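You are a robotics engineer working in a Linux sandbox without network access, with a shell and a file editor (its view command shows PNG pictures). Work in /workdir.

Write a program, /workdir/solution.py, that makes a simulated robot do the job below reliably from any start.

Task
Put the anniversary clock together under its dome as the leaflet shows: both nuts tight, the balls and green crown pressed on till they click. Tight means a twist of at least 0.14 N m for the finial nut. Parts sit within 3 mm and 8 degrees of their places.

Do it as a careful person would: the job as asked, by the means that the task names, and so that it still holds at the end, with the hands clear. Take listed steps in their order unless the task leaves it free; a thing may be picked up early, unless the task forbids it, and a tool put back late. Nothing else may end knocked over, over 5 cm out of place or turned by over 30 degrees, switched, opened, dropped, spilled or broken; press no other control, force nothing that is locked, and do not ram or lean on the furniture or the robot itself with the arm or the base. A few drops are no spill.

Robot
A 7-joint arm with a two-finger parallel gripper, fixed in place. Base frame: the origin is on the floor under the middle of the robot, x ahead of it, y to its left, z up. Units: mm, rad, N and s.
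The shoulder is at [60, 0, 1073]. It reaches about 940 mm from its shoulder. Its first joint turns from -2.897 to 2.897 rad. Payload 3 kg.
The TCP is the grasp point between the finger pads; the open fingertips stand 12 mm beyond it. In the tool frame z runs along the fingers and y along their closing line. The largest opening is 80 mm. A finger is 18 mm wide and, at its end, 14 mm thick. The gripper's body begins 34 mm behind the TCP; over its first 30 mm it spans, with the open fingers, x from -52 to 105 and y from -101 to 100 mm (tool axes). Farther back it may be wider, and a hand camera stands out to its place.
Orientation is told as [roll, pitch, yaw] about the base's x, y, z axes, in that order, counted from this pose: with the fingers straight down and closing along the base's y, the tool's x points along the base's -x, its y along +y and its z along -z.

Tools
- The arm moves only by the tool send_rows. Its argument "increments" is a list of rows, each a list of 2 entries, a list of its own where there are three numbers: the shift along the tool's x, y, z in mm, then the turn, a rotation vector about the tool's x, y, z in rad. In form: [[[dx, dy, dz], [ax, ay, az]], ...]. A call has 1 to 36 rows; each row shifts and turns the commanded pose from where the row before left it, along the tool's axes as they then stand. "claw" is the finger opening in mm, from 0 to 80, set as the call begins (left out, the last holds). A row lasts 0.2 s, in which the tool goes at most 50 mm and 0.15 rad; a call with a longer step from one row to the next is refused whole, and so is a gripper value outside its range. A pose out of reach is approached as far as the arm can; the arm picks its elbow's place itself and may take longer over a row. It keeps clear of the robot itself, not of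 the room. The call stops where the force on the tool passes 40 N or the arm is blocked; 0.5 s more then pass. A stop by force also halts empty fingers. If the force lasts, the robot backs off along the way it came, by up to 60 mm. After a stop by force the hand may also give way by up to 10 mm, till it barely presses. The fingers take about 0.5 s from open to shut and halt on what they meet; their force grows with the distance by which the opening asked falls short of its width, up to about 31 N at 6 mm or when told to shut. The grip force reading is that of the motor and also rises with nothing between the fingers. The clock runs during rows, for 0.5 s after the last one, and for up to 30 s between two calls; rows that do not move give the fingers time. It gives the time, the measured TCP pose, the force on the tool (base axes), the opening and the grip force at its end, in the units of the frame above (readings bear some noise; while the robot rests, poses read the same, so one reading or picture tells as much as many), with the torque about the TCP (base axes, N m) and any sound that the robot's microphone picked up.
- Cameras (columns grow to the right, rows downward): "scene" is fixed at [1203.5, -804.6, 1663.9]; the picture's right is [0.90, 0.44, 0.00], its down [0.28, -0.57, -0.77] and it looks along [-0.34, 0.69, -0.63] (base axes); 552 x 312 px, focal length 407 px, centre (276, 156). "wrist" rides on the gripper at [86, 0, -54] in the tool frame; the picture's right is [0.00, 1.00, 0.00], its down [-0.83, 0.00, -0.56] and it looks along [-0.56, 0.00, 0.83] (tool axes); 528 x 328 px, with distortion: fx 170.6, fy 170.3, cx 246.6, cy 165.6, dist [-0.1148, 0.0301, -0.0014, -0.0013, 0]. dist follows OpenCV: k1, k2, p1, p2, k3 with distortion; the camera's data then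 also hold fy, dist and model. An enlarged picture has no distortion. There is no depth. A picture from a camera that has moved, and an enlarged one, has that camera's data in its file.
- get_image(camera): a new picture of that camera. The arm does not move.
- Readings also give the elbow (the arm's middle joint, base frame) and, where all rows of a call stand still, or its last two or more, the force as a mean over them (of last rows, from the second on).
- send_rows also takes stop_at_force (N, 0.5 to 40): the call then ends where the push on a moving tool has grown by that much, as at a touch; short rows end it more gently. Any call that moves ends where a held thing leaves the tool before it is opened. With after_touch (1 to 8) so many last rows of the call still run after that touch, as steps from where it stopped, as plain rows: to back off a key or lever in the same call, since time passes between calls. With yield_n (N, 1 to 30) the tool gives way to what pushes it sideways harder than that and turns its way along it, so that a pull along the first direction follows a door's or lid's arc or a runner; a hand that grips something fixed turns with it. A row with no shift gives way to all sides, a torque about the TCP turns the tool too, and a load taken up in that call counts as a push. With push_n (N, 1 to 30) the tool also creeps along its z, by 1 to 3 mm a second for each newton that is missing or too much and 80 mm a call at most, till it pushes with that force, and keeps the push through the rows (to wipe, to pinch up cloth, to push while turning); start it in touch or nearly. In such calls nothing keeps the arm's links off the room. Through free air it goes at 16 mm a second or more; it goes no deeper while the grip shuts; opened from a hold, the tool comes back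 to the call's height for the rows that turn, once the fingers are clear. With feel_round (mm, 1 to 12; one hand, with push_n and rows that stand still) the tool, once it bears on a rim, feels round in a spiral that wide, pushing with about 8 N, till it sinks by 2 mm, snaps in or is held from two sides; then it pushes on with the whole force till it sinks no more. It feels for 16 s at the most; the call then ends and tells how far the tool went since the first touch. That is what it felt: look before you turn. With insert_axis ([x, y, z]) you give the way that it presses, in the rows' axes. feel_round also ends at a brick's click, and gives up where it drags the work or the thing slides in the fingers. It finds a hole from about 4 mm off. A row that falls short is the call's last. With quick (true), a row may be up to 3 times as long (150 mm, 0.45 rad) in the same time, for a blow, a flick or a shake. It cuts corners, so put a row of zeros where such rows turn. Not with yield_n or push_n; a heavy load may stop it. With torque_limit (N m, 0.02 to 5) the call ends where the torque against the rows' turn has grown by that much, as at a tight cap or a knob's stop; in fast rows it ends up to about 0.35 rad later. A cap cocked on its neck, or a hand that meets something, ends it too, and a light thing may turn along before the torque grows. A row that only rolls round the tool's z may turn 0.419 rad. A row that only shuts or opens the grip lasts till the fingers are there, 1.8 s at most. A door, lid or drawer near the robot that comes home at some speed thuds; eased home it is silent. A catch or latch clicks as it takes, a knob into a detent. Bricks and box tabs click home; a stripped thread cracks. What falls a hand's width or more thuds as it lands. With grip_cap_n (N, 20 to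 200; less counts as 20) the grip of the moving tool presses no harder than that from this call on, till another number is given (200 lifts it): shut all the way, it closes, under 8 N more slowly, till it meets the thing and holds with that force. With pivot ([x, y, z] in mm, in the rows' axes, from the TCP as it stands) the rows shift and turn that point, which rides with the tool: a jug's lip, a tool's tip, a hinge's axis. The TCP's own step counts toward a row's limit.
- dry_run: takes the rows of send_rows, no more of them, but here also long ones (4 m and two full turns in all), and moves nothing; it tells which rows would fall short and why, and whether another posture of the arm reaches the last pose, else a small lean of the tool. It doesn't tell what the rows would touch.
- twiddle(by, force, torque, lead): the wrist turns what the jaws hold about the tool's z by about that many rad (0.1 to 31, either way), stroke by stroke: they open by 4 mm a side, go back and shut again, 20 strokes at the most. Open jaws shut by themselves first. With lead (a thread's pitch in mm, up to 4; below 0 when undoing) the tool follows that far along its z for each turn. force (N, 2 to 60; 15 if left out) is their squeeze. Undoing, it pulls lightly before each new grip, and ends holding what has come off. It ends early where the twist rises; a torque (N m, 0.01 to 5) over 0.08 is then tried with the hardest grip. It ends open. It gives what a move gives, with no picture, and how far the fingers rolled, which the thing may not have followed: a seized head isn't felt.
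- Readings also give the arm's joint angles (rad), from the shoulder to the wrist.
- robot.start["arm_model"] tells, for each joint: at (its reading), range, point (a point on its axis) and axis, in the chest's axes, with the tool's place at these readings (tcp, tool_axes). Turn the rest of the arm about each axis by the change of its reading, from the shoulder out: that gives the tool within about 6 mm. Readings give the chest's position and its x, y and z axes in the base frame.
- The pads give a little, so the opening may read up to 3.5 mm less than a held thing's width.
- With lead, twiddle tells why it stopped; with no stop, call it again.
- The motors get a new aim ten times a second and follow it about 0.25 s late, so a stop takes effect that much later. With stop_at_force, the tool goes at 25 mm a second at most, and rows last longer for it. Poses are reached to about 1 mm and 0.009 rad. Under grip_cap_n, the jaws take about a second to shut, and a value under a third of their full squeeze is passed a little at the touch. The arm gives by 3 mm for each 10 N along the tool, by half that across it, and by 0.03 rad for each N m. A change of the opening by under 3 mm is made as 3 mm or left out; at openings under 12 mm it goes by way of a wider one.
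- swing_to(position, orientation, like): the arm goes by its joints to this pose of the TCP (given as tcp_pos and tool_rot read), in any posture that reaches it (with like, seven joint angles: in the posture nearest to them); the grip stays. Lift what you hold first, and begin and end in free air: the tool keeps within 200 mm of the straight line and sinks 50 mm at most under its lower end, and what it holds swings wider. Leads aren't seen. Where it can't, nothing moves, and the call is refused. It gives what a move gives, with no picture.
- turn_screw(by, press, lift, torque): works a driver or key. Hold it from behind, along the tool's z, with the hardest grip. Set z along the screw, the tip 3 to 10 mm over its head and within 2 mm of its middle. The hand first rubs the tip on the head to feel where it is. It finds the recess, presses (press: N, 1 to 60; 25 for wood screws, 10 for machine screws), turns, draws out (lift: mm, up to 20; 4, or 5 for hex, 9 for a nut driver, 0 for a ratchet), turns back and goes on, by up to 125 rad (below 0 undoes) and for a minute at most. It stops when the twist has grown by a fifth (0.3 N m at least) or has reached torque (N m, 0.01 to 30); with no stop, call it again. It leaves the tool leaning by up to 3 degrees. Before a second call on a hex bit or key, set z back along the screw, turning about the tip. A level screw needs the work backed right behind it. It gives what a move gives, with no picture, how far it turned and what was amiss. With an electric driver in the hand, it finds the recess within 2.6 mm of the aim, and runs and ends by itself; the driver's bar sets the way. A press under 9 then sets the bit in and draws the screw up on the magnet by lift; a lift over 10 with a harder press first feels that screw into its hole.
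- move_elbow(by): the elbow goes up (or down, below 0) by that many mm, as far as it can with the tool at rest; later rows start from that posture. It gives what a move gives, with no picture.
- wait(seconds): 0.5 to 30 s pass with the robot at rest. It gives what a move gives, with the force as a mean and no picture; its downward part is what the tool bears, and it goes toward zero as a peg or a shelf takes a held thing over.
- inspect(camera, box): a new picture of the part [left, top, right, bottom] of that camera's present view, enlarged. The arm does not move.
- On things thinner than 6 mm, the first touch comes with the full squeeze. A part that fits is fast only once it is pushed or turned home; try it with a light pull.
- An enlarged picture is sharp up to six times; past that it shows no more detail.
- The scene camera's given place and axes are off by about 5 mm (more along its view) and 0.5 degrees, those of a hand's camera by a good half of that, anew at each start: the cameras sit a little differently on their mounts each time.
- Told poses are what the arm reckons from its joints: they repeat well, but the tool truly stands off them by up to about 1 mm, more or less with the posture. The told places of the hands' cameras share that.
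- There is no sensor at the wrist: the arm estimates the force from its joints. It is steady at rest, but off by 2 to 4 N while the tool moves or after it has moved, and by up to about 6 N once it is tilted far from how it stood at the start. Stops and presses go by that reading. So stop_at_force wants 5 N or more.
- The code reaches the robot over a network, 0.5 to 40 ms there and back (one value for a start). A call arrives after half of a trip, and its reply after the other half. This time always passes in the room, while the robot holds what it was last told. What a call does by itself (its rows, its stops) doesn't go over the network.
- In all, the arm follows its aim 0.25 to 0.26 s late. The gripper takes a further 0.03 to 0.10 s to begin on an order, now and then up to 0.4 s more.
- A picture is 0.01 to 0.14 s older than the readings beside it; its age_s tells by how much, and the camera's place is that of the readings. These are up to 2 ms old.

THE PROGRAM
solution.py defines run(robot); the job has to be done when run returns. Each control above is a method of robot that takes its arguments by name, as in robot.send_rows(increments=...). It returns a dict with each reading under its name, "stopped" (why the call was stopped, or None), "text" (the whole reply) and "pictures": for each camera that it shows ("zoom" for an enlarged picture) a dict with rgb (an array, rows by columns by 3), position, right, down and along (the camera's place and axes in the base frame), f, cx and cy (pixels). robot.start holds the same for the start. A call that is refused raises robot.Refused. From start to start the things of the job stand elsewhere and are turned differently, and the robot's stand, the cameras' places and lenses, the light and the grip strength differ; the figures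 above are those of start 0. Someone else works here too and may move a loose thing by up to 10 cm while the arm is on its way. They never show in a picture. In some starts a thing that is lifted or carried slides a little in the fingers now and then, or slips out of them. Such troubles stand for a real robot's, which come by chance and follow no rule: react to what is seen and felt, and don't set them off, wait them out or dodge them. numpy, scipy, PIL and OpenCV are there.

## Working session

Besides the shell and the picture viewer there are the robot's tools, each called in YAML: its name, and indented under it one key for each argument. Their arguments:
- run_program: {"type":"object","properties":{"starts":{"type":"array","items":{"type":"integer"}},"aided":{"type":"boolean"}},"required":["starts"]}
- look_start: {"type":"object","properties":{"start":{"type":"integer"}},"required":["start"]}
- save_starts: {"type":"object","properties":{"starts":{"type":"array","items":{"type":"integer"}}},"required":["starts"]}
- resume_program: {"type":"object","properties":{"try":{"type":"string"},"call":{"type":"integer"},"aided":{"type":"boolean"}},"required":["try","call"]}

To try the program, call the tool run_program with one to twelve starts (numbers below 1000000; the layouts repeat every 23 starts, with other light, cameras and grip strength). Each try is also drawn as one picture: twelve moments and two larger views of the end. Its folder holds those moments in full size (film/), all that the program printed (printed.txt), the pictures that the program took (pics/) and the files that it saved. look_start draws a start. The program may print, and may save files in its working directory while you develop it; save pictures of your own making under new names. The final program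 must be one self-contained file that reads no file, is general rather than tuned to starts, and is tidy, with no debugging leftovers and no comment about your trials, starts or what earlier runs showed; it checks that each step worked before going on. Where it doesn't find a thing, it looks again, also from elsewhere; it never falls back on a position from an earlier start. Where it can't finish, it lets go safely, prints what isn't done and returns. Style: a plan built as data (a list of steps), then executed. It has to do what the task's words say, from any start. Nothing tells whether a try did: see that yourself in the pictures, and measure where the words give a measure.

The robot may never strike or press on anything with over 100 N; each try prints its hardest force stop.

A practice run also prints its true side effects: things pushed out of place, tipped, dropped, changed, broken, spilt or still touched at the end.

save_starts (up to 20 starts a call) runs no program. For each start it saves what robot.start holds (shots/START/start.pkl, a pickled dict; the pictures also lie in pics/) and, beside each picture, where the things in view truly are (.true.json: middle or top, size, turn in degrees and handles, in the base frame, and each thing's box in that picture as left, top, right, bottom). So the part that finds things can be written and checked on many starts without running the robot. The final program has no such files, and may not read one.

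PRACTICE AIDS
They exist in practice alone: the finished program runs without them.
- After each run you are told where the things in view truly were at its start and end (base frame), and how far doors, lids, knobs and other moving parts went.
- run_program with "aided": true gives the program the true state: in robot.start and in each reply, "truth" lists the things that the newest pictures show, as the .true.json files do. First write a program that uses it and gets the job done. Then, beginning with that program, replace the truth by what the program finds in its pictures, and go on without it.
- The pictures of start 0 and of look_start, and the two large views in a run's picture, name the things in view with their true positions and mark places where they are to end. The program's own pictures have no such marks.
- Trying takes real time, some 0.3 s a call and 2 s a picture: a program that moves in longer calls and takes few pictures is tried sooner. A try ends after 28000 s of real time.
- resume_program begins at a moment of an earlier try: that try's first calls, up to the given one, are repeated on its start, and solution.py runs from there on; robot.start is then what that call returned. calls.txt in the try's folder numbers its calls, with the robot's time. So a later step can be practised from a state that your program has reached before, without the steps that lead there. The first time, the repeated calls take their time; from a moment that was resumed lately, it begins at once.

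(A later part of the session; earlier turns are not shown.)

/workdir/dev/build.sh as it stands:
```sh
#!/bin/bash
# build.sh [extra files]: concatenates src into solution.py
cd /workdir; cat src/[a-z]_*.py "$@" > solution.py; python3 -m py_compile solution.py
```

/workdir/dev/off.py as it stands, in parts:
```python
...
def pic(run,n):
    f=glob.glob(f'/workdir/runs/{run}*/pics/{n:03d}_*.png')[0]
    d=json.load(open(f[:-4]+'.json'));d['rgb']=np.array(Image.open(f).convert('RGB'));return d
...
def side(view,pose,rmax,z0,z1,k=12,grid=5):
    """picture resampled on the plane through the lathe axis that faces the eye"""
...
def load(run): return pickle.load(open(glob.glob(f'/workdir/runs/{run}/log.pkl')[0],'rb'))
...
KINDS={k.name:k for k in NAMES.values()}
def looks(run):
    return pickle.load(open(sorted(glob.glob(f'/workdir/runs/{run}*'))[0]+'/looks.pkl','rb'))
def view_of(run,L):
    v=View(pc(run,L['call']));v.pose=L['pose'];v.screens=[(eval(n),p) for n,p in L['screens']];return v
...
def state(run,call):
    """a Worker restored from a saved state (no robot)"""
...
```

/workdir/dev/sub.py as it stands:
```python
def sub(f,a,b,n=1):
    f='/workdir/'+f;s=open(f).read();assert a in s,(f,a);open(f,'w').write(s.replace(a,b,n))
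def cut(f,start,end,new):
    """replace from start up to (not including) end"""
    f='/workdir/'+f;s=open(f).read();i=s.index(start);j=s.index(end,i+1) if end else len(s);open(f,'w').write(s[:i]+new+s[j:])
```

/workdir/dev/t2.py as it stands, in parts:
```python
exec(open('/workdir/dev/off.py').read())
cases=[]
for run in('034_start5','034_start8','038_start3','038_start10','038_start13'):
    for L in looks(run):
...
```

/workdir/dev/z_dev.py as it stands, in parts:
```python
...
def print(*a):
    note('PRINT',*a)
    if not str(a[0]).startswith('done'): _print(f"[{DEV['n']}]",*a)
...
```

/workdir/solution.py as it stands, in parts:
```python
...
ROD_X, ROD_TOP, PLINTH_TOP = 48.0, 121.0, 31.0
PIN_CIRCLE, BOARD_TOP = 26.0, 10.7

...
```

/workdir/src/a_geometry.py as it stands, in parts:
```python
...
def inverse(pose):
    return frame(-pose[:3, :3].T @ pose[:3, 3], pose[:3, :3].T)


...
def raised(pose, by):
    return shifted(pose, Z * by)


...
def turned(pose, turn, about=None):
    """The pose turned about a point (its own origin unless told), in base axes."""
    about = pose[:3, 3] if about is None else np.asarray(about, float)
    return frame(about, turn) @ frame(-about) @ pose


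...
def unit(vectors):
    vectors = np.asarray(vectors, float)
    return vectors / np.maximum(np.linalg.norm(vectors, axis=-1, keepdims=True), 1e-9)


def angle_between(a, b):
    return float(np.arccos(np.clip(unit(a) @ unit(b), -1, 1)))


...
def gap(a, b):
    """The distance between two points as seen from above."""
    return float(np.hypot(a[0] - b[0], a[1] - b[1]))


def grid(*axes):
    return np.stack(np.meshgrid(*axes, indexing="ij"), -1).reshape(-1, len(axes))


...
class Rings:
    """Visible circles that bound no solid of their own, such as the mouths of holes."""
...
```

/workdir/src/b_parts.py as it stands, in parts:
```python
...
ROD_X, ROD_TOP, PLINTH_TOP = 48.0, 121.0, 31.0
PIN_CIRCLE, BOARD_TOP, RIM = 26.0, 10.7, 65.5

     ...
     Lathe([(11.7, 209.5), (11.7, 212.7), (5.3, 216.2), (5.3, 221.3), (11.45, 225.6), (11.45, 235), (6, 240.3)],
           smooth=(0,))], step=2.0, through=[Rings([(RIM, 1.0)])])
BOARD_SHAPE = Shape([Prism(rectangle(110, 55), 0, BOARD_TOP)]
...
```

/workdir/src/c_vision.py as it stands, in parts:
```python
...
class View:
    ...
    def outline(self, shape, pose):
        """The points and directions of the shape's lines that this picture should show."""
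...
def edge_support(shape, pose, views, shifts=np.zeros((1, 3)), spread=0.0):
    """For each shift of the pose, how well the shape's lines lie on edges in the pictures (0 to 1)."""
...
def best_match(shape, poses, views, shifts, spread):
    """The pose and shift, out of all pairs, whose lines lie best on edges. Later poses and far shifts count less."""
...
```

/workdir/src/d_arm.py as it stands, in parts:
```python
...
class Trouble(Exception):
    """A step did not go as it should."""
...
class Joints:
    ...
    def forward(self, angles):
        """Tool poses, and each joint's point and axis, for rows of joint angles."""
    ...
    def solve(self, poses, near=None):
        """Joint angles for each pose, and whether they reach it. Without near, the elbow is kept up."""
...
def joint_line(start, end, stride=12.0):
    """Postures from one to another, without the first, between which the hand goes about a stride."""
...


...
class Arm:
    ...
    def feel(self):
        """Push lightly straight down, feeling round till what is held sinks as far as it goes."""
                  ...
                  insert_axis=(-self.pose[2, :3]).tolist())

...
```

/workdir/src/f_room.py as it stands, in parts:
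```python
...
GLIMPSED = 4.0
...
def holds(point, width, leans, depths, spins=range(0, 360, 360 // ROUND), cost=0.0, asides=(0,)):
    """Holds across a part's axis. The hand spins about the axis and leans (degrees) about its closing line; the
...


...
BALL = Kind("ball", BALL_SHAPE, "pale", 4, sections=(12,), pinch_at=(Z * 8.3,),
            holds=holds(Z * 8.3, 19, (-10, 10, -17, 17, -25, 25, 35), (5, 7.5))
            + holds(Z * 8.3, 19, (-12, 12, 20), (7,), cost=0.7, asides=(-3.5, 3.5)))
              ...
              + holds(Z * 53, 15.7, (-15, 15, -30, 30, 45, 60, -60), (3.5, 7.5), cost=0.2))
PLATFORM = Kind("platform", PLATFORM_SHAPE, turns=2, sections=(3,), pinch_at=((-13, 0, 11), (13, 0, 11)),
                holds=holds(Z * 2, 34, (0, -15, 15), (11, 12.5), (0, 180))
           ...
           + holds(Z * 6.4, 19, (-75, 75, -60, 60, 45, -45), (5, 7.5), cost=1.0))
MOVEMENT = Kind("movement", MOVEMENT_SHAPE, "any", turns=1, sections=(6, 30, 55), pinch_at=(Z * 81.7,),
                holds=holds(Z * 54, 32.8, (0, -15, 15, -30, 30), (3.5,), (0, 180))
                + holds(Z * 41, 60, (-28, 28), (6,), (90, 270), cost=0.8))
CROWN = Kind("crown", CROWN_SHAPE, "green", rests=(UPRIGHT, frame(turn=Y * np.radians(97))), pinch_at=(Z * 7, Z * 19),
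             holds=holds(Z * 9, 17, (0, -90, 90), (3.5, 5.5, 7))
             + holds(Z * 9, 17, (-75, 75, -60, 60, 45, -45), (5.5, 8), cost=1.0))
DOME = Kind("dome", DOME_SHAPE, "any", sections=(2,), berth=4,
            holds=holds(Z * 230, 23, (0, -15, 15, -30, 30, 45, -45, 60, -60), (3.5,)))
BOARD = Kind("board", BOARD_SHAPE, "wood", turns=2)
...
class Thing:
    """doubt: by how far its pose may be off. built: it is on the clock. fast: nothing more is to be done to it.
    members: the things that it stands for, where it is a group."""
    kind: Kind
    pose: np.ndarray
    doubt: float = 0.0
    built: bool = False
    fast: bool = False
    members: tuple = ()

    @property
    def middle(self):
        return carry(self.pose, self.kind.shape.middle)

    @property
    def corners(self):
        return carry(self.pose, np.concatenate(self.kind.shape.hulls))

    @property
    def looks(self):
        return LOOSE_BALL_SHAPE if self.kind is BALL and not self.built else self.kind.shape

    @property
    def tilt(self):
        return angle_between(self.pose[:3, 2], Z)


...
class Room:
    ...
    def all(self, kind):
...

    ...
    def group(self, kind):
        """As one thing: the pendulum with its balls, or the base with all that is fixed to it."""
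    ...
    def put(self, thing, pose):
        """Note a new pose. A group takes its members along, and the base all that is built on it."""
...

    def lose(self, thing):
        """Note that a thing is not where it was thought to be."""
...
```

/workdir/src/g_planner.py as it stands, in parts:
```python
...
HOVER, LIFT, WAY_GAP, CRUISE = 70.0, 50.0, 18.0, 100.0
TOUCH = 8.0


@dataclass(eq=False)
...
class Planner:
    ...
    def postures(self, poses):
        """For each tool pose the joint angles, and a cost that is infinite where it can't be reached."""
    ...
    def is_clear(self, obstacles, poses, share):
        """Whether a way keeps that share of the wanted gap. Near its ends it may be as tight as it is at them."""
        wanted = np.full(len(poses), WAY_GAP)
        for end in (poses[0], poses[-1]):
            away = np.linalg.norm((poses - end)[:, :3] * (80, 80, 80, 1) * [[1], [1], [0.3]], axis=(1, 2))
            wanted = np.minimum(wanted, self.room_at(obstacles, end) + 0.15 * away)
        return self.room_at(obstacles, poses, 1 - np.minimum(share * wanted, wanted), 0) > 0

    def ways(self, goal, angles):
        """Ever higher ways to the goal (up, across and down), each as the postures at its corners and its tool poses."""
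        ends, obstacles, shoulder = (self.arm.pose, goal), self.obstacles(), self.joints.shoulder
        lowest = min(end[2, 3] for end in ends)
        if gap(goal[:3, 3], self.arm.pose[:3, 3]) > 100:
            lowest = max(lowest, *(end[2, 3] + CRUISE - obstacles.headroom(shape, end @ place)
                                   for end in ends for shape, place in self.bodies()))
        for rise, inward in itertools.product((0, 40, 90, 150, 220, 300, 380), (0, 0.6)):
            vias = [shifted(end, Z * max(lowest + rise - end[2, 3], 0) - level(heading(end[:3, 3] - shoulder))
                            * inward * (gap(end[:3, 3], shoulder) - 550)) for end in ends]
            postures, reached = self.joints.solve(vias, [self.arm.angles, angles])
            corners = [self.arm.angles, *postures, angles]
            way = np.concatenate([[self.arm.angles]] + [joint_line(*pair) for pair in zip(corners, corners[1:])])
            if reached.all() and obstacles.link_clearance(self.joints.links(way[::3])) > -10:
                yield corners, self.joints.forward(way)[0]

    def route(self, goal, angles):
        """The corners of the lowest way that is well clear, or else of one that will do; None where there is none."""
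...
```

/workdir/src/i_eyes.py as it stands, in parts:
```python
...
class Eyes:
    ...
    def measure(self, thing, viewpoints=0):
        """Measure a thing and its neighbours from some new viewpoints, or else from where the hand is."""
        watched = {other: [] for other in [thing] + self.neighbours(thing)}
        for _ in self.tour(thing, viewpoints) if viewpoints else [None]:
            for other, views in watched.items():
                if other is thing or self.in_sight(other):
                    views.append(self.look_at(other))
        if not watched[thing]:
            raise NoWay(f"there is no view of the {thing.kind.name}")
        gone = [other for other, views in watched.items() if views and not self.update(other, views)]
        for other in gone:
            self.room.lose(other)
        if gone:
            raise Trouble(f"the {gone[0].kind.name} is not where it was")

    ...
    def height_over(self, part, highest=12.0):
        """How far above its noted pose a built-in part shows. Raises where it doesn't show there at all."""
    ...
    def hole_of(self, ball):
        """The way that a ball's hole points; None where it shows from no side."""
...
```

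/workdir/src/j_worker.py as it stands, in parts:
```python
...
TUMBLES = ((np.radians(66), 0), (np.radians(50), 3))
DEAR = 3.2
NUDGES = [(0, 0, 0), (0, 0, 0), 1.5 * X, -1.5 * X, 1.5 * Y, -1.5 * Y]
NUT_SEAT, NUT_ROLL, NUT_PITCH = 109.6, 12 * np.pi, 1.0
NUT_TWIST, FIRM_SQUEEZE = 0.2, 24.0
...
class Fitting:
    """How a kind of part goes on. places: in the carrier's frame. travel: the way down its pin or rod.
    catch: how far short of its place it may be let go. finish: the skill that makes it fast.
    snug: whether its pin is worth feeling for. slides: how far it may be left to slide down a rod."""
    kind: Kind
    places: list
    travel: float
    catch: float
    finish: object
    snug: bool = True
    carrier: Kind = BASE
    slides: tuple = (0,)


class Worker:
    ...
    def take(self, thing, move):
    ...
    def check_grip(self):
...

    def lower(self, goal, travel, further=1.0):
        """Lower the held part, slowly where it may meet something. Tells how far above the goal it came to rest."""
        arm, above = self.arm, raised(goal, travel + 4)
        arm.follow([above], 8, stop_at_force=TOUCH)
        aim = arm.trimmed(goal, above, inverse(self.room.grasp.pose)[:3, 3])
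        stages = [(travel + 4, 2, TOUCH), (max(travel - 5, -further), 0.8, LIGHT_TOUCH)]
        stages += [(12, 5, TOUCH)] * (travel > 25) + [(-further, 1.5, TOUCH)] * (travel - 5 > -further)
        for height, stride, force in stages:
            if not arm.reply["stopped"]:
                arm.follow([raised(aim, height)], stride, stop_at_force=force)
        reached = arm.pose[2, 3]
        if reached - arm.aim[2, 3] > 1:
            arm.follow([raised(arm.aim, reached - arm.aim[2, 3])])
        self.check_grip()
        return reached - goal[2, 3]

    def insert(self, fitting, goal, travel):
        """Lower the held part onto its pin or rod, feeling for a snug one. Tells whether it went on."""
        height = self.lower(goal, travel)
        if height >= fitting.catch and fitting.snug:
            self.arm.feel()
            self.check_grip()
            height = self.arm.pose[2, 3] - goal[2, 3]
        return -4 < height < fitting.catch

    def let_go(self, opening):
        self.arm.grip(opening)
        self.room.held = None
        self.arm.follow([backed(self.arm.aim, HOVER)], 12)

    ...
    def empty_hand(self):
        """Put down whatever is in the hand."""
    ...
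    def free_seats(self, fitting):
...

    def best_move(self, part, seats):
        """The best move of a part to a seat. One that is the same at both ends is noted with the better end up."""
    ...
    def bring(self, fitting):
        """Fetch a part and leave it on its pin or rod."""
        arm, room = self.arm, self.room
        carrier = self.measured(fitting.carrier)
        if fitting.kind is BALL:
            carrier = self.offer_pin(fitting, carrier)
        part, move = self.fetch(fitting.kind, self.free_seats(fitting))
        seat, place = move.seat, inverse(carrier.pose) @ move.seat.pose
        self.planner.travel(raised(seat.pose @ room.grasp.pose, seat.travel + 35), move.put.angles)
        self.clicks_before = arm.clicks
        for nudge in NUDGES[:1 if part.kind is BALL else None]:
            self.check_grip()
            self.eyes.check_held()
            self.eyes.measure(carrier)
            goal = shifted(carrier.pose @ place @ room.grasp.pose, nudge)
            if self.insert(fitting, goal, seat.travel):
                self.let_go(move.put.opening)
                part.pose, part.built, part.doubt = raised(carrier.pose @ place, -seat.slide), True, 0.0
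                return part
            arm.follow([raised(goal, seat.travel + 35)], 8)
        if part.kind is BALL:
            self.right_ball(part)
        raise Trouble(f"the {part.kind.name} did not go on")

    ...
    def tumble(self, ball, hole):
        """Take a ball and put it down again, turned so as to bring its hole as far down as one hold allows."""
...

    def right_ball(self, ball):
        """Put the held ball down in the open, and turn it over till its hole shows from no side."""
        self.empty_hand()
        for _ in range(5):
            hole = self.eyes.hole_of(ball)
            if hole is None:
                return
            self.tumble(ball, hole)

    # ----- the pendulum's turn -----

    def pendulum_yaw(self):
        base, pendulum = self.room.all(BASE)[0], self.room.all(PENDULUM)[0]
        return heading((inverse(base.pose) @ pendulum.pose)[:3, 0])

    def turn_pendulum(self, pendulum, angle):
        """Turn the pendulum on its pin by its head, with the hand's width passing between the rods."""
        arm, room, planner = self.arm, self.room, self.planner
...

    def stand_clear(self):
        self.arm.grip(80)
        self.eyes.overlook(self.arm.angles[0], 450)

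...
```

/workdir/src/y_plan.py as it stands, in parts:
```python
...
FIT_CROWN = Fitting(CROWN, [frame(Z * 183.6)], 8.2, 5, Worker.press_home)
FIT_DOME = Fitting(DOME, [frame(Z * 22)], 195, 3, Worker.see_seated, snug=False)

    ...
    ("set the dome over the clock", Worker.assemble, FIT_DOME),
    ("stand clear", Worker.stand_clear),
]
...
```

```bash
cd /workdir && cat > /tmp/e3.py <<'EOF'
import sys;sys.path.insert(0,'/workdir/dev')
from sub import *
sub('src/b_parts.py','PIN_CIRCLE, BOARD_TOP, RIM = 26.0, 10.7, 65.5','PIN_CIRCLE, BOARD_TOP = 26.0, 10.7')
sub('src/b_parts.py','Rings([(RIM, 1.0)])','Rings([(67, 2.5)])')
sub('src/f_room.py','holds=holds(Z * 230, 23, (0, -15, 15, -30, 30, 45, -45, 60, -60), (3.5,)))',
    'holds=holds(Z * 230, 23, (0, -15, -30, -45, -60), (3.5,)) + holds(Z * 230, 23, (15, 30, 45, 60), (3.5,), cost=0.8))')
sub('src/f_room.py','''    """doubt: by how far its pose may be off. built: it is on the clock. fast: nothing more is to be done to it.
    members: the things that it stands for, where it is a group."""''','''    """doubt: by how far its pose may be off. built: it is on the clock. fast: nothing more is to be done to it.
    members: the things that it stands for, where it is a group. righted: a ball whose hole showed from no side."""''')
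sub('src/f_room.py','''    members: tuple = ()
''','''    members: tuple = ()
    righted: bool = False
''')
# carrying
sub('src/g_planner.py','''        wanted = np.full(len(poses), WAY_GAP)
''','''        wanted = np.full(len(poses), WAY_GAP + (SWAY * self.room.held.kind.shape.radius if self.room.held else 0))
''')
sub('src/g_planner.py','TOUCH = 8.0\n','TOUCH = 8.0\nSWAY = 0.12\n')
sub('src/g_planner.py','''    def ways(self, goal, angles):''','''    def steadied(self, start, end):
        """The postures up to one, with enough on the way that a large held part tilts no more than at the two ends."""
        held = self.room.held
        if held is None or held.kind.shape.radius < 40:
            return [end]
        line = np.linspace(start, end, 3)
        poses = self.joints.forward(line)[0]
        first, middle, last = poses[:, :3, :3] @ self.room.grasp.pose[2, :3]
        if angle_between(middle, first + last) < SWAY / 2:
            return [end]
        (posture,), (reached,) = self.joints.solve(turned(poses[1], np.cross(middle, unit(first + last))), line[1])
        if not reached or np.abs(posture - line[1]).max() > 0.4 * np.abs(end - start).max():
            return [end]
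        return self.steadied(start, posture) + self.steadied(posture, end)

    def ways(self, goal, angles):''')
sub('src/g_planner.py','''            corners = [self.arm.angles, *postures, angles]
''','''            corners = [self.arm.angles, postures[0], *self.steadied(*postures), angles]
''')
# glimpsed things without a view
sub('src/i_eyes.py','''        if not watched[thing]:
            raise NoWay''','''        if not watched[thing]:
            if thing.doubt >= GLIMPSED:
                self.room.lose(thing)
            raise NoWay''')
# insertion
sub('src/j_worker.py','''    snug: whether its pin is worth feeling for. slides: how far it may be left to slide down a rod."""''',
'''    snug: whether its pin is worth feeling for. slides: how far it may be left to slide down a rod.
    further: how far past its place the hand goes on for a touch."""''')
sub('src/j_worker.py','''    slides: tuple = (0,)
''','''    slides: tuple = (0,)
    further: float = 1.0
''')
cut('src/j_worker.py','''        height = self.lower(goal, travel)
        if height >= fitting.catch''','''    def let_go''','''        part = self.room.held
        height = self.lower(goal, travel, fitting.further)
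        if height >= fitting.catch and fitting.snug and (part.righted or part.kind is not BALL):
            self.arm.feel()
            self.check_grip()
            height = self.arm.pose[2, 3] - goal[2, 3]
        return -fitting.further - 3 < height < fitting.catch and gap(self.arm.pose[:3, 3], goal[:3, 3]) < STRAYED

''')
sub('src/j_worker.py','DEAR = 3.2\n','DEAR = 3.2\nSTRAYED = 5.5\n')
sub('src/j_worker.py','def lower(self, goal, travel, further=1.0):','def lower(self, goal, travel, further):')
sub('src/j_worker.py','NUDGES[:1 if part.kind is BALL else None]','NUDGES[:2 if part.kind is BALL else None]')
cut('src/j_worker.py','''    def right_ball''','''    # ----- the pendulum's turn''','''    def right_ball(self, ball):
        """Put the held ball down in the open, and turn it over till its hole shows from no side.
        One that seemed right before and still did not go on is first tipped, so as to bring its hole to light."""
        self.empty_hand()
        if ball.righted:
            ball.righted = False
            self.eyes.measure(ball, 2)
            self.tumble(ball, X)
        for _ in range(6):
            hole = self.eyes.hole_of(ball)
            if hole is None:
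                ball.righted = True
                return
            self.tumble(ball, hole)

''')
sub('src/y_plan.py','195, 3, Worker.see_seated, snug=False)','195, 7, Worker.see_seated, snug=False, further=8)')
EOF
python3 /tmp/e3.py && grep -n "def fetch" -A 12 src/j_worker.py | head -20; cat src/h_chart.py
```

```text
192:    def fetch(self, kind, seats):
193-        """Take a part of this kind in a hold that suits one of the seats."""
194-        parts = self.room.loose(kind)
195-        moves = [self.best_move(part, seats) if len(parts) > 1 else None for part in parts]
196-        part = parts[np.argmin([move.cost if move else np.inf for move in moves])]
197-        self.eyes.measure(part, 2)
198-        move = self.best_move(part, seats)
199-        if (move is None or move.cost - move.seat.cost > DEAR) and self.put_aside(part):
200-            self.eyes.measure(part, 2)
201-            move = self.best_move(part, seats)
202-        if move is None:
203-            self.clear_round(part)
204-            raise NoWay(f"there was no way to bring the {kind.name} to its place")


# ---------------------------------------------------------------------------
# Finding things on the table by their colours
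# ---------------------------------------------------------------------------

# Each colour's tones (light, warm, green) beside the table's, and their spread.
COLOURS = {"table": ((-0.1, 0.0, 0.0), (0.3, 0.06, 0.04)),
           "pale": ((0.3, 0.27, 0.03), (0.5, 0.12, 0.04)),
           "wood": ((0.3, 0.69, 0.12), (0.25, 0.13, 0.04)),
           "brass": ((-0.3, 1.05, 0.3), (0.4, 0.3, 0.12)),
           "green": ((-0.5, 0.15, 0.37), (0.4, 0.24, 0.12))}
FARTHEST = 1040.0


def table_tones(views):
    tones = np.concatenate([view.tones[::8, ::8].reshape(-1, 3) for view in views])
    return np.median(tones[tones[:, 1] < np.percentile(tones[:, 1], 15) + 0.1], axis=0)


def colour_shares(view, reference):
    """For each colour, how likely each pixel is to show it. Shiny parts may mirror other colours."""
    tones = view.softened(1.0) - reference.astype(np.float32)
    likely = {name: (1 + (((tones - np.float32(mean)) / np.float32(spread)) ** 2).sum(2) / 4) ** -3.5 / np.prod(spread)
              for name, (mean, spread) in COLOURS.items()}
    total = sum(likely.values())
    shares = {name: np.float32(value / total) for name, value in likely.items()}
    ground = shares["table"] + shares["wood"]
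    for name in ("brass", "green"):
        shares[name] = 0.6 * shares[name] + 0.4 * (1 - ground)
    return dict(shares, any=1 - shares["table"], ground=ground)


class Chart:
    """Level maps, at any height, of the colours that some enlarged pictures show round a point of the table."""

    CELL = 3.0

    def __init__(self, views, reference, table):
        self.views, self.shares = views, [colour_shares(view, reference) for view in views]
        self.clear = [np.ones(view.rgb.shape[:2], np.float32) for view in views]
        self.covered, seen = set(), []
        for view, shares, clear in zip(views, self.shares, self.clear):
            for shape, pose in view.screens:
                self.blank(view, clear, shape, pose)
            seen.append(view.on_plane(8 * np.argwhere((shares["table"] * clear)[::8, ::8].T > 0.7), table))
        low, high = np.percentile(np.concatenate(seen), (0.2, 99.8), axis=0).clip(-1200, 1200)
        self.origin = np.array([low[0] - 30, low[1] - 30, table])
        self.size = tuple(int((span + 60) / self.CELL) for span in (high - low)[:2])

    @staticmethod
    def blank(view, clear, shape, pose):
        for hull in shape.hulls:
            corners = cv2.convexHull(np.int32(np.clip(view.project(carry(pose, hull)), -2e4, 2e4)))
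            cv2.fillConvexPoly(clear, corners, 0.0)
            cv2.polylines(clear, [corners], True, 0.0, 5)

    def cover(self, things):
        """Leave known things out of the maps, but for those that others may show on or through."""
        for thing in things:
            if thing not in self.covered and thing.kind not in (BOARD, REST, DOME):
                self.covered.add(thing)
                for view, clear in zip(self.views, self.clear):
                    view.screens.append((thing.kind.shape, thing.pose))
                    self.blank(view, clear, thing.kind.shape, thing.pose)

    def layer(self, colour, height):
        """For each cell at this height, the share of the pictures in which it has the colour."""
        total = np.zeros((*self.size[::-1], 2), np.float32)
        for view, shares, clear in zip(self.views, self.shares, self.clear):
            corners = view.on_plane(grid([0, view.size[0]], [0, view.size[1]]), self.origin[2] + height)
            corners = np.clip((corners - self.origin)[:, :2] / self.CELL, 0, self.size).astype(int)
            (left, top), (right, bottom) = corners.min(0), corners.max(0)
            if right > left and bottom > top:
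                lens = np.array([[view.focal[0], 0, view.centre[0]], [0, view.focal[1], view.centre[1]], [0, 0, 1]])
                first = self.origin + (left * self.CELL, top * self.CELL, height)
                mapping = lens @ view.pose[:3, :3].T @ np.c_[X * self.CELL, Y * self.CELL, first - view.eye]
                total[top:bottom, left:right] += cv2.warpPerspective(
                    cv2.merge([shares[colour] * clear, clear]), mapping, (int(right - left), int(bottom - top)),
                    flags=cv2.INTER_LINEAR | cv2.WARP_INVERSE_MAP)
        return total[..., 0] / np.maximum(total[..., 1], 0.5)

    def bare_points(self):
        """Points of the table that are bare for some way round."""
        bare = cv2.erode(np.uint8(self.layer("table", 0) > 0.45), np.ones((25, 25)), borderValue=0)
        return self.origin + np.argwhere(bare[::10, ::10].T) @ np.array([X, Y]) * 10 * self.CELL

    def stencil(self, kind, pose, height):
        """Weights for the cells in the shape's section at this height, and for those in a band round it."""
        cells = int(kind.shape.radius / self.CELL) + 5
        steps = np.arange(-cells, cells + 1) * self.CELL
        points = grid(steps, steps, [height])
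        if kind is DOME:
            outside = np.abs(np.hypot(*points.T[:2]) - DOME_SHAPE.high[0] + 1) - 2
        elif kind is LEAFLET:
            along, behind, _ = carry(inverse(pose), points).T
            outside = np.where(behind < 15, np.maximum(np.abs(along) - LEAFLET_SHAPE.high[0], -behind), np.inf)
        else:
            outside = kind.shape.outside(pose, points)
        return [np.float32(zone / max(zone.sum(), 1)).reshape(len(steps), -1).T
                for zone in (outside < 0, (outside > 3) & (outside < 10))]

    def sites(self, kind, boards):
        """The likeliest places for things of this kind, each as how well its colour fits and the poses worth a try."""
        colours = kind.colour, "ground" if kind.holds and kind.colour != "any" else "table"
        cells = grid(*[np.arange(size) * self.CELL for size in self.size], [BOARD_TOP / 2]) + self.origin
        on_board = np.zeros(self.size[::-1], bool)
        for board in boards:
            on_board |= (BOARD_SHAPE.outside(board.pose, cells, 0) < 0).reshape(self.size).T

        @functools.cache
        def layer(colour, height):
            low = self.layer(colour, height)
            return np.where(on_board, self.layer(colour, height + BOARD_TOP), low) if boards else low

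        choices, maps = [], []
        for rest in kind.rests:
            for poses in yaw_groups(kind, rest):
                pose = poses[len(poses) // 2]
                top = Thing(kind, pose).corners[:, 2].max()
                heights = kind.sections or ([8] if top < 25 else [3, round(0.5 * top), round(0.9 * top)])
                maps.append(sum(cv2.filter2D(layer(colour, height), -1, weights, borderType=cv2.BORDER_CONSTANT)
                                for height in heights
                                for colour, weights in zip(colours, self.stencil(kind, pose, height))) / len(heights) - 1)
                choices.append(poses)
        maps = np.array(maps)
        best, found = maps.max(0), []
        while len(found) < kind.count + 4 and best.max() > 0.55 * (found[kind.count - 1][0] if len(found) >= kind.count else 0.1):
            row, column = np.unravel_index(np.argmax(best), best.shape)
            place = self.origin + np.array([column, row, 0]) * self.CELL
            fits = maps[:, max(row - 1, 0):row + 2, max(column - 1, 0):column + 2].max((1, 2))
            found.append((best[row, column], [shifted(pose, place) for poses, fit in zip(choices, fits)
                                              if fit > 0.8 * fits.max() for pose in poses]))
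            cv2.circle(best, (int(column), int(row)), int(max(0.8 * kind.shape.radius, 15) / self.CELL), -1.0, -1)
        return found

    def views_of(self, thing):
        """The pictures that show most of a thing, and how many whole pictures of it they come to."""
        points = carry(thing.pose, thing.kind.shape.skin[::7])
        shares = np.array([(view.shows(view.project(points)) * sample(clear, view.project(points))).mean()
                           for view, clear in zip(self.views, self.clear)])
        order = np.argsort(-shares * [view.scale(thing.middle) ** 0.3 for view in self.views])
        order = order[(np.cumsum(shares[order]) < 3.2) & (shares[order] > 0.3 * shares.max())]
        return [self.views[index] for index in order], shares[order].sum()


def yaw_groups(kind, rest):
    """A resting thing's poses at all its different headings, in groups that look much alike from afar."""
    turns = kind.turns if rest is UPRIGHT else 1
    if turns == ROUND:
        return [[resting(kind.shape, rest)]]
    reach = np.linalg.norm(Thing(kind, resting(kind.shape, rest)).corners[:, :2], axis=1).max()
    groups = int(np.clip(reach / 2, 12, 60) / turns + 0.5)
    steps = groups * int(np.ceil(2 * np.pi * max(reach, 15) / (5 * turns * groups)))
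    return np.reshape([resting(kind.shape, frame(turn=Z * 2 * np.pi * k / (turns * steps)) @ rest)
                       for k in range(steps)], (groups, -1, 4, 4))


def props_under(part, things):
    """The board or the rest, where the part may lie on it."""
    return [prop for prop in things if prop.kind in (BOARD, REST) and part.kind.pinch_at
            and distance_from(prop, [part.middle])[0] < part.kind.shape.radius + 3]


def identify(kind, poses, views, props):
    """The pose, near one of the given ones or on a prop above it, that suits the edges best, and how well."""
    shape = kind.shape
    loose = 1.0 * (bool(props) and kind is PLATFORM)
    lifts = np.arange(0, 20, 3.0) if loose else [0] + [BOARD_TOP for prop in props if prop.kind is BOARD]
    shifts = np.concatenate([flat_grid(6 + 0.15 * min(shape.radius, 50), 1.5) + Z * lift for lift in lifts])
    support = np.array([edge_support(shape, pose, views, shifts, 1.0) for pose in poses])
    tries = []
    for row in np.argsort(-support.max(1))[:3]:
        pose = shifted(poses[row], shifts[np.argmax(support[row])])
        spin = 0.1 * (kind.turns < ROUND or pose[2, 2] < 0.9)
        tries.append(refine(shape, pose, views, [3, 3, 4 * loose, 0.2 * loose, 0.2 * loose, spin],
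                            reaches=(4.0, 2.0, 1.0, 0.6)[1 - int(loose or kind is LEAFLET):], worth=25)[0])
    return max(((edge_support(shape, pose, views)[0], pose) for pose in tries), key=lambda pair: pair[0])


def candidates(chart, kind, room):
    """Things of this kind that the chart may show, each with a score from its colour and its edges."""
    found = []
    for fit, poses in chart.sites(kind, room.all(BOARD)):
        guess = Thing(kind, poses[0])
        views, sightings = chart.views_of(guess)
        support, pose = identify(kind, poses, views, props_under(guess, room.standing()))
        thing = Thing(kind, pose, doubt=GLIMPSED)
        mistakes = sum(other.kind is kind and gap(other.middle, thing.middle) < 6 for other in room.mistaken)
        if not kind.holds or gap(thing.middle, (0, 0)) < FARTHEST:
            found.append((support * min(sightings, 2) / 2 + fit - 0.3 * mistakes, thing))
    return found


def overlap(first, second):
    """Whether two things would stand in one another."""
    small, large = sorted((first, second), key=lambda thing: thing.kind.shape.radius)
    if gap(small.middle, large.middle) < 12 and not {small.kind, large.kind} & {BOARD, REST}:
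        return True
    return (large.kind.shape.outside(large.pose, carry(small.pose, small.kind.shape.skin)) < -1).mean() > 0.15


SEARCH_ROUNDS = ((LEAFLET, BASE, BOARD, DOME), (REST, MOVEMENT), (PLATFORM, PENDULUM, PILLAR), (CROWN, NUT, FOOT, BALL))


def search(chart, room, wanted, least):
    """Add to the room what it lacks of the wanted kinds and scores well enough in the chart, large things first."""
    for kinds in SEARCH_ROUNDS:
        chart.cover(room.standing())
        found = [entry for kind in room.missing(kinds) if kind in wanted for entry in candidates(chart, kind, room)]
        for score, thing in sorted(found, key=lambda entry: -entry[0]):
            if score > least and room.missing([thing.kind]) and not any(overlap(thing, other) for other in room.standing()):
                room.things.append(thing)
```

```bash
cd /workdir && cat > dev/t4.py <<'EOF'
exec(open('/workdir/dev/off.py').read())
for run in ('038_start3','038_start10','038_start13','034_start5','034_start8'):
    try: LL=looks(run)
    except Exception as e: print(run,e);continue
    d=sorted(glob.glob(f'/workdir/runs/{run}*'))[0]
    last=[L for L in LL if L['kind']=='dome' and L['built']]
    mem=[L for L in LL if L['kind']=='base' and any(m[0]=='crown' for m in L['members'])][-1]
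    ims=[]
    for L in last:
        v=view_of(run,L)
        for n,p in mem['members']:
            if n in('movement','crown','platform'):
                v.screens=[(s,q) for s,q in v.screens if s is not KINDS[n].shape]
                pose=best_match(KINDS[n].shape,[p],[v],grid(*[np.arange(-1,1.1,.5)]*3),0.3)
                print(run,L['call'],n,edge_support(KINDS[n].shape,pose,[v]),len(v.outline(KINDS[n].shape,pose)[0]))
        ims.append(v.rgb)
EOF
OMP_NUM_THREADS=1 python3 dev/t4.py
```

```text
038_start3 790 movement [0.55] 447
038_start3 790 platform [0.43] 306
038_start3 790 crown [0.55] 187
038_start3 796 movement [0.48] 435
038_start3 796 platform [0.45] 308
038_start3 796 crown [0.58] 204
038_start3 798 movement [0.42] 442
038_start3 798 platform [0.23] 319
038_start3 798 crown [0.62] 207
038_start10 736 movement [0.4] 362
038_start10 736 platform [0.37] 220
038_start10 736 crown [0.28] 188
038_start10 742 movement [0.44] 413
038_start10 742 platform [0.27] 323
038_start10 742 crown [0.68] 206
038_start10 745 movement [0.57] 414
038_start10 745 platform [0.4] 323
038_start10 745 crown [0.52] 205
038_start13 850 movement [0.2] 418
038_start13 850 platform [0.49] 284
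038_start13 850 crown [-0.06] 187
038_start13 856 movement [0.12] 447
038_start13 856 platform [0.57] 315
038_start13 856 crown [-0.02] 206
038_start13 858 movement [-0.02] 456
038_start13 858 platform [0.66] 306
038_start13 858 crown [0.11] 205
034_start5 733 movement [0.66] 456
034_start5 733 platform [0.36] 305
034_start5 733 crown [0.58] 204
034_start5 735 movement [0.67] 435
034_start5 735 platform [0.41] 310
034_start5 735 crown [0.58] 206
034_start5 737 movement [0.36] 464
034_start5 737 platform [0.25] 306
034_start5 737 crown [0.56] 207
034_start8 778 platform [0.65] 218
034_start8 778 crown [0.51] 204
034_start8 778 movement [0.42] 505
```

```bash
cd /workdir && cat > /tmp/e4.py <<'EOF'
import sys;sys.path.insert(0,'/workdir/dev')
from sub import *
sub('src/j_worker.py','''    def stand_clear(self):''','''    def look_over(self, kinds):
        """Check through the dome that these parts still stand in their places."""
        for part in [part for kind in kinds for part in self.room.all(kind)]:
            if not part.built or self.eyes.height_over(part) > 2.5:
                raise Trouble(f"the {part.kind.name} is out of its place")

    def stand_clear(self):''')
sub('src/y_plan.py','''    ("stand clear",''','''    ("look the clock over", Worker.look_over, [MOVEMENT, CROWN]),
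    ("stand clear",''')
EOF
python3 /tmp/e4.py && cat > dev/t5.py <<'EOF'
exec(open('/workdir/dev/off.py').read())
import time
d='/workdir/runs/038_start13'
SS=pickle.load(open(d+'/states.pkl','rb'))
call=[c for c,S in SS.items() if 'dome' in str(S['tag'])][0]
w=state('038_start13',call)
dome=w.room.all(DOME)[0]
fit=FIT_DOME
mv=w.best_move(dome,w.free_seats(fit))
print(mv.cost,mv.take.pose[:3,2],mv.put.pose[:3,2],inverse(mv.hold.pose)[:3,3])
w.room.held,w.room.grasp=dome,mv.hold
w.arm.pose=raised(mv.take.pose,LIFT);w.arm.angles=w.arm.joints.solve(w.arm.pose,mv.take.angles)[0][0];w.arm.opening=23
goal=raised(mv.seat.pose@mv.hold.pose,230)
ang=w.arm.joints.solve(goal,mv.put.angles)[0][0]
t=time.time();c=w.planner.route(goal,ang);print(time.time()-t)
print(np.array(c))
way=np.concatenate([joint_line(*p) for p in zip(c,c[1:])])
P=w.arm.joints.forward(way)[0]
print(np.degrees(np.arccos((P[:,:3,:3]@mv.hold.pose[2,:3])[:,2])).round(0))
print(P[::4,:3,3])
EOF
OMP_NUM_THREADS=1 python3 dev/t5.py
```

```text
1.051757166175805 [ 0.5  -0.5  -0.71] [ 0.19  0.68 -0.71] [162.63  -0.   166.13]
0.3396267890930176
[[-0.74  1.05  0.    0.86 -0.08  0.45  0.1 ]
 [-0.74  0.04  0.01  1.76 -0.06  0.56  0.09]
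 [-0.74  0.01  0.01  1.84  0.45  0.59 -0.64]
 [-0.75  0.05  0.01  1.75  0.72  0.9  -1.17]
 [-0.69  0.33  0.    1.17  0.76  1.91 -1.82]
 [-0.66  0.63  0.01  0.88  0.75  1.88 -1.8 ]]
[0. 0. 0. 0. 0. 0. 0. 0. 0. 0. 0. 0. 0. 0. 0. 0. 0. 0. 0. 0. 0. 0. 0. 0. 0. 0. 0. 0. 0. 0. 0. 0. 0. 0. 0. 0. 0. 0. 0. 0. 0. 0. 0. 0. 0. 0. 0. 0. 0. 0. 0. 0. 0. 0. 0. 0.
 0. 0. 0. 0. 0. 0. 0. 0. 0. 0. 0. 0. 0. 0. 0. 0. 0. 0. 0. 0. 0. 0. 0. 0. 0. 1. 1. 1. 1. 2. 2. 2. 2. 1. 1. 1. 1. 0. 1. 1. 1. 2. 2. 2. 2. 2. 2. 1. 1. 0. 1. 1. 1. 1. 1. 2.
 2. 2. 2. 2. 2. 2. 2. 2. 3. 3. 3. 3. 3. 3. 3. 3. 2. 2. 2. 2. 2. 2. 2. 2. 2. 2. 1. 1. 1. 1. 1. 0. 0. 0. 0. 0. 0. 0. 0. 0. 0. 0. 0. 0. 0. 0. 0. 0. 0. 0. 0. 0. 0. 0. 0. 0.
 0. 0. 0.]
[[ 733.65 -615.59 1027.43]
 [ 730.18 -612.53 1045.46]
 [ 726.12 -608.91 1063.21]
 [ 721.47 -604.74 1080.66]
 [ 716.26 -600.04 1097.76]
 [ 710.5  -594.81 1114.47]
 [ 704.2  -589.08 1130.76]
 [ 697.37 -582.86 1146.59]
 [ 690.04 -576.16 1161.92]
 [ 682.22 -569.01 1176.72]
 [ 673.93 -561.41 1190.96]
 [ 665.19 -553.41 1204.6 ]
 [ 656.04 -545.01 1217.62]
 [ 646.48 -536.23 1229.99]
 [ 636.55 -527.11 1241.68]
 [ 626.26 -517.66 1252.67]
 [ 615.65 -507.91 1262.93]
 [ 604.75 -497.89 1272.45]
 [ 593.57 -487.63 1281.2 ]
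 [ 582.15 -477.14 1289.17]
 [ 573.84 -467.14 1292.  ]
 [ 575.59 -458.84 1282.04]
 [ 577.6  -450.24 1272.95]
 [ 579.83 -441.48 1264.81]
 [ 584.73 -429.84 1257.7 ]
 [ 591.53 -414.68 1253.53]
 [ 599.13 -397.05 1252.95]
 [ 608.03 -382.   1255.52]
 [ 615.66 -367.74 1258.66]
 [ 621.44 -353.06 1262.14]
 [ 625.33 -338.11 1265.92]
 [ 627.31 -323.08 1269.98]
 [ 627.38 -308.14 1274.28]
 [ 625.58 -293.44 1278.79]
 [ 621.94 -279.16 1283.49]
 [ 616.51 -265.45 1288.35]
 [ 609.38 -252.45 1293.35]
 [ 616.45 -253.94 1287.49]
 [ 628.34 -259.78 1277.45]
 [ 639.9  -265.25 1266.82]
 [ 651.12 -270.32 1255.62]
 [ 661.96 -275.   1243.87]
 [ 672.39 -279.28 1231.61]]
```

```bash
cd /workdir && dev/build.sh dev/z_dev.py
```

```text
(no output)
```

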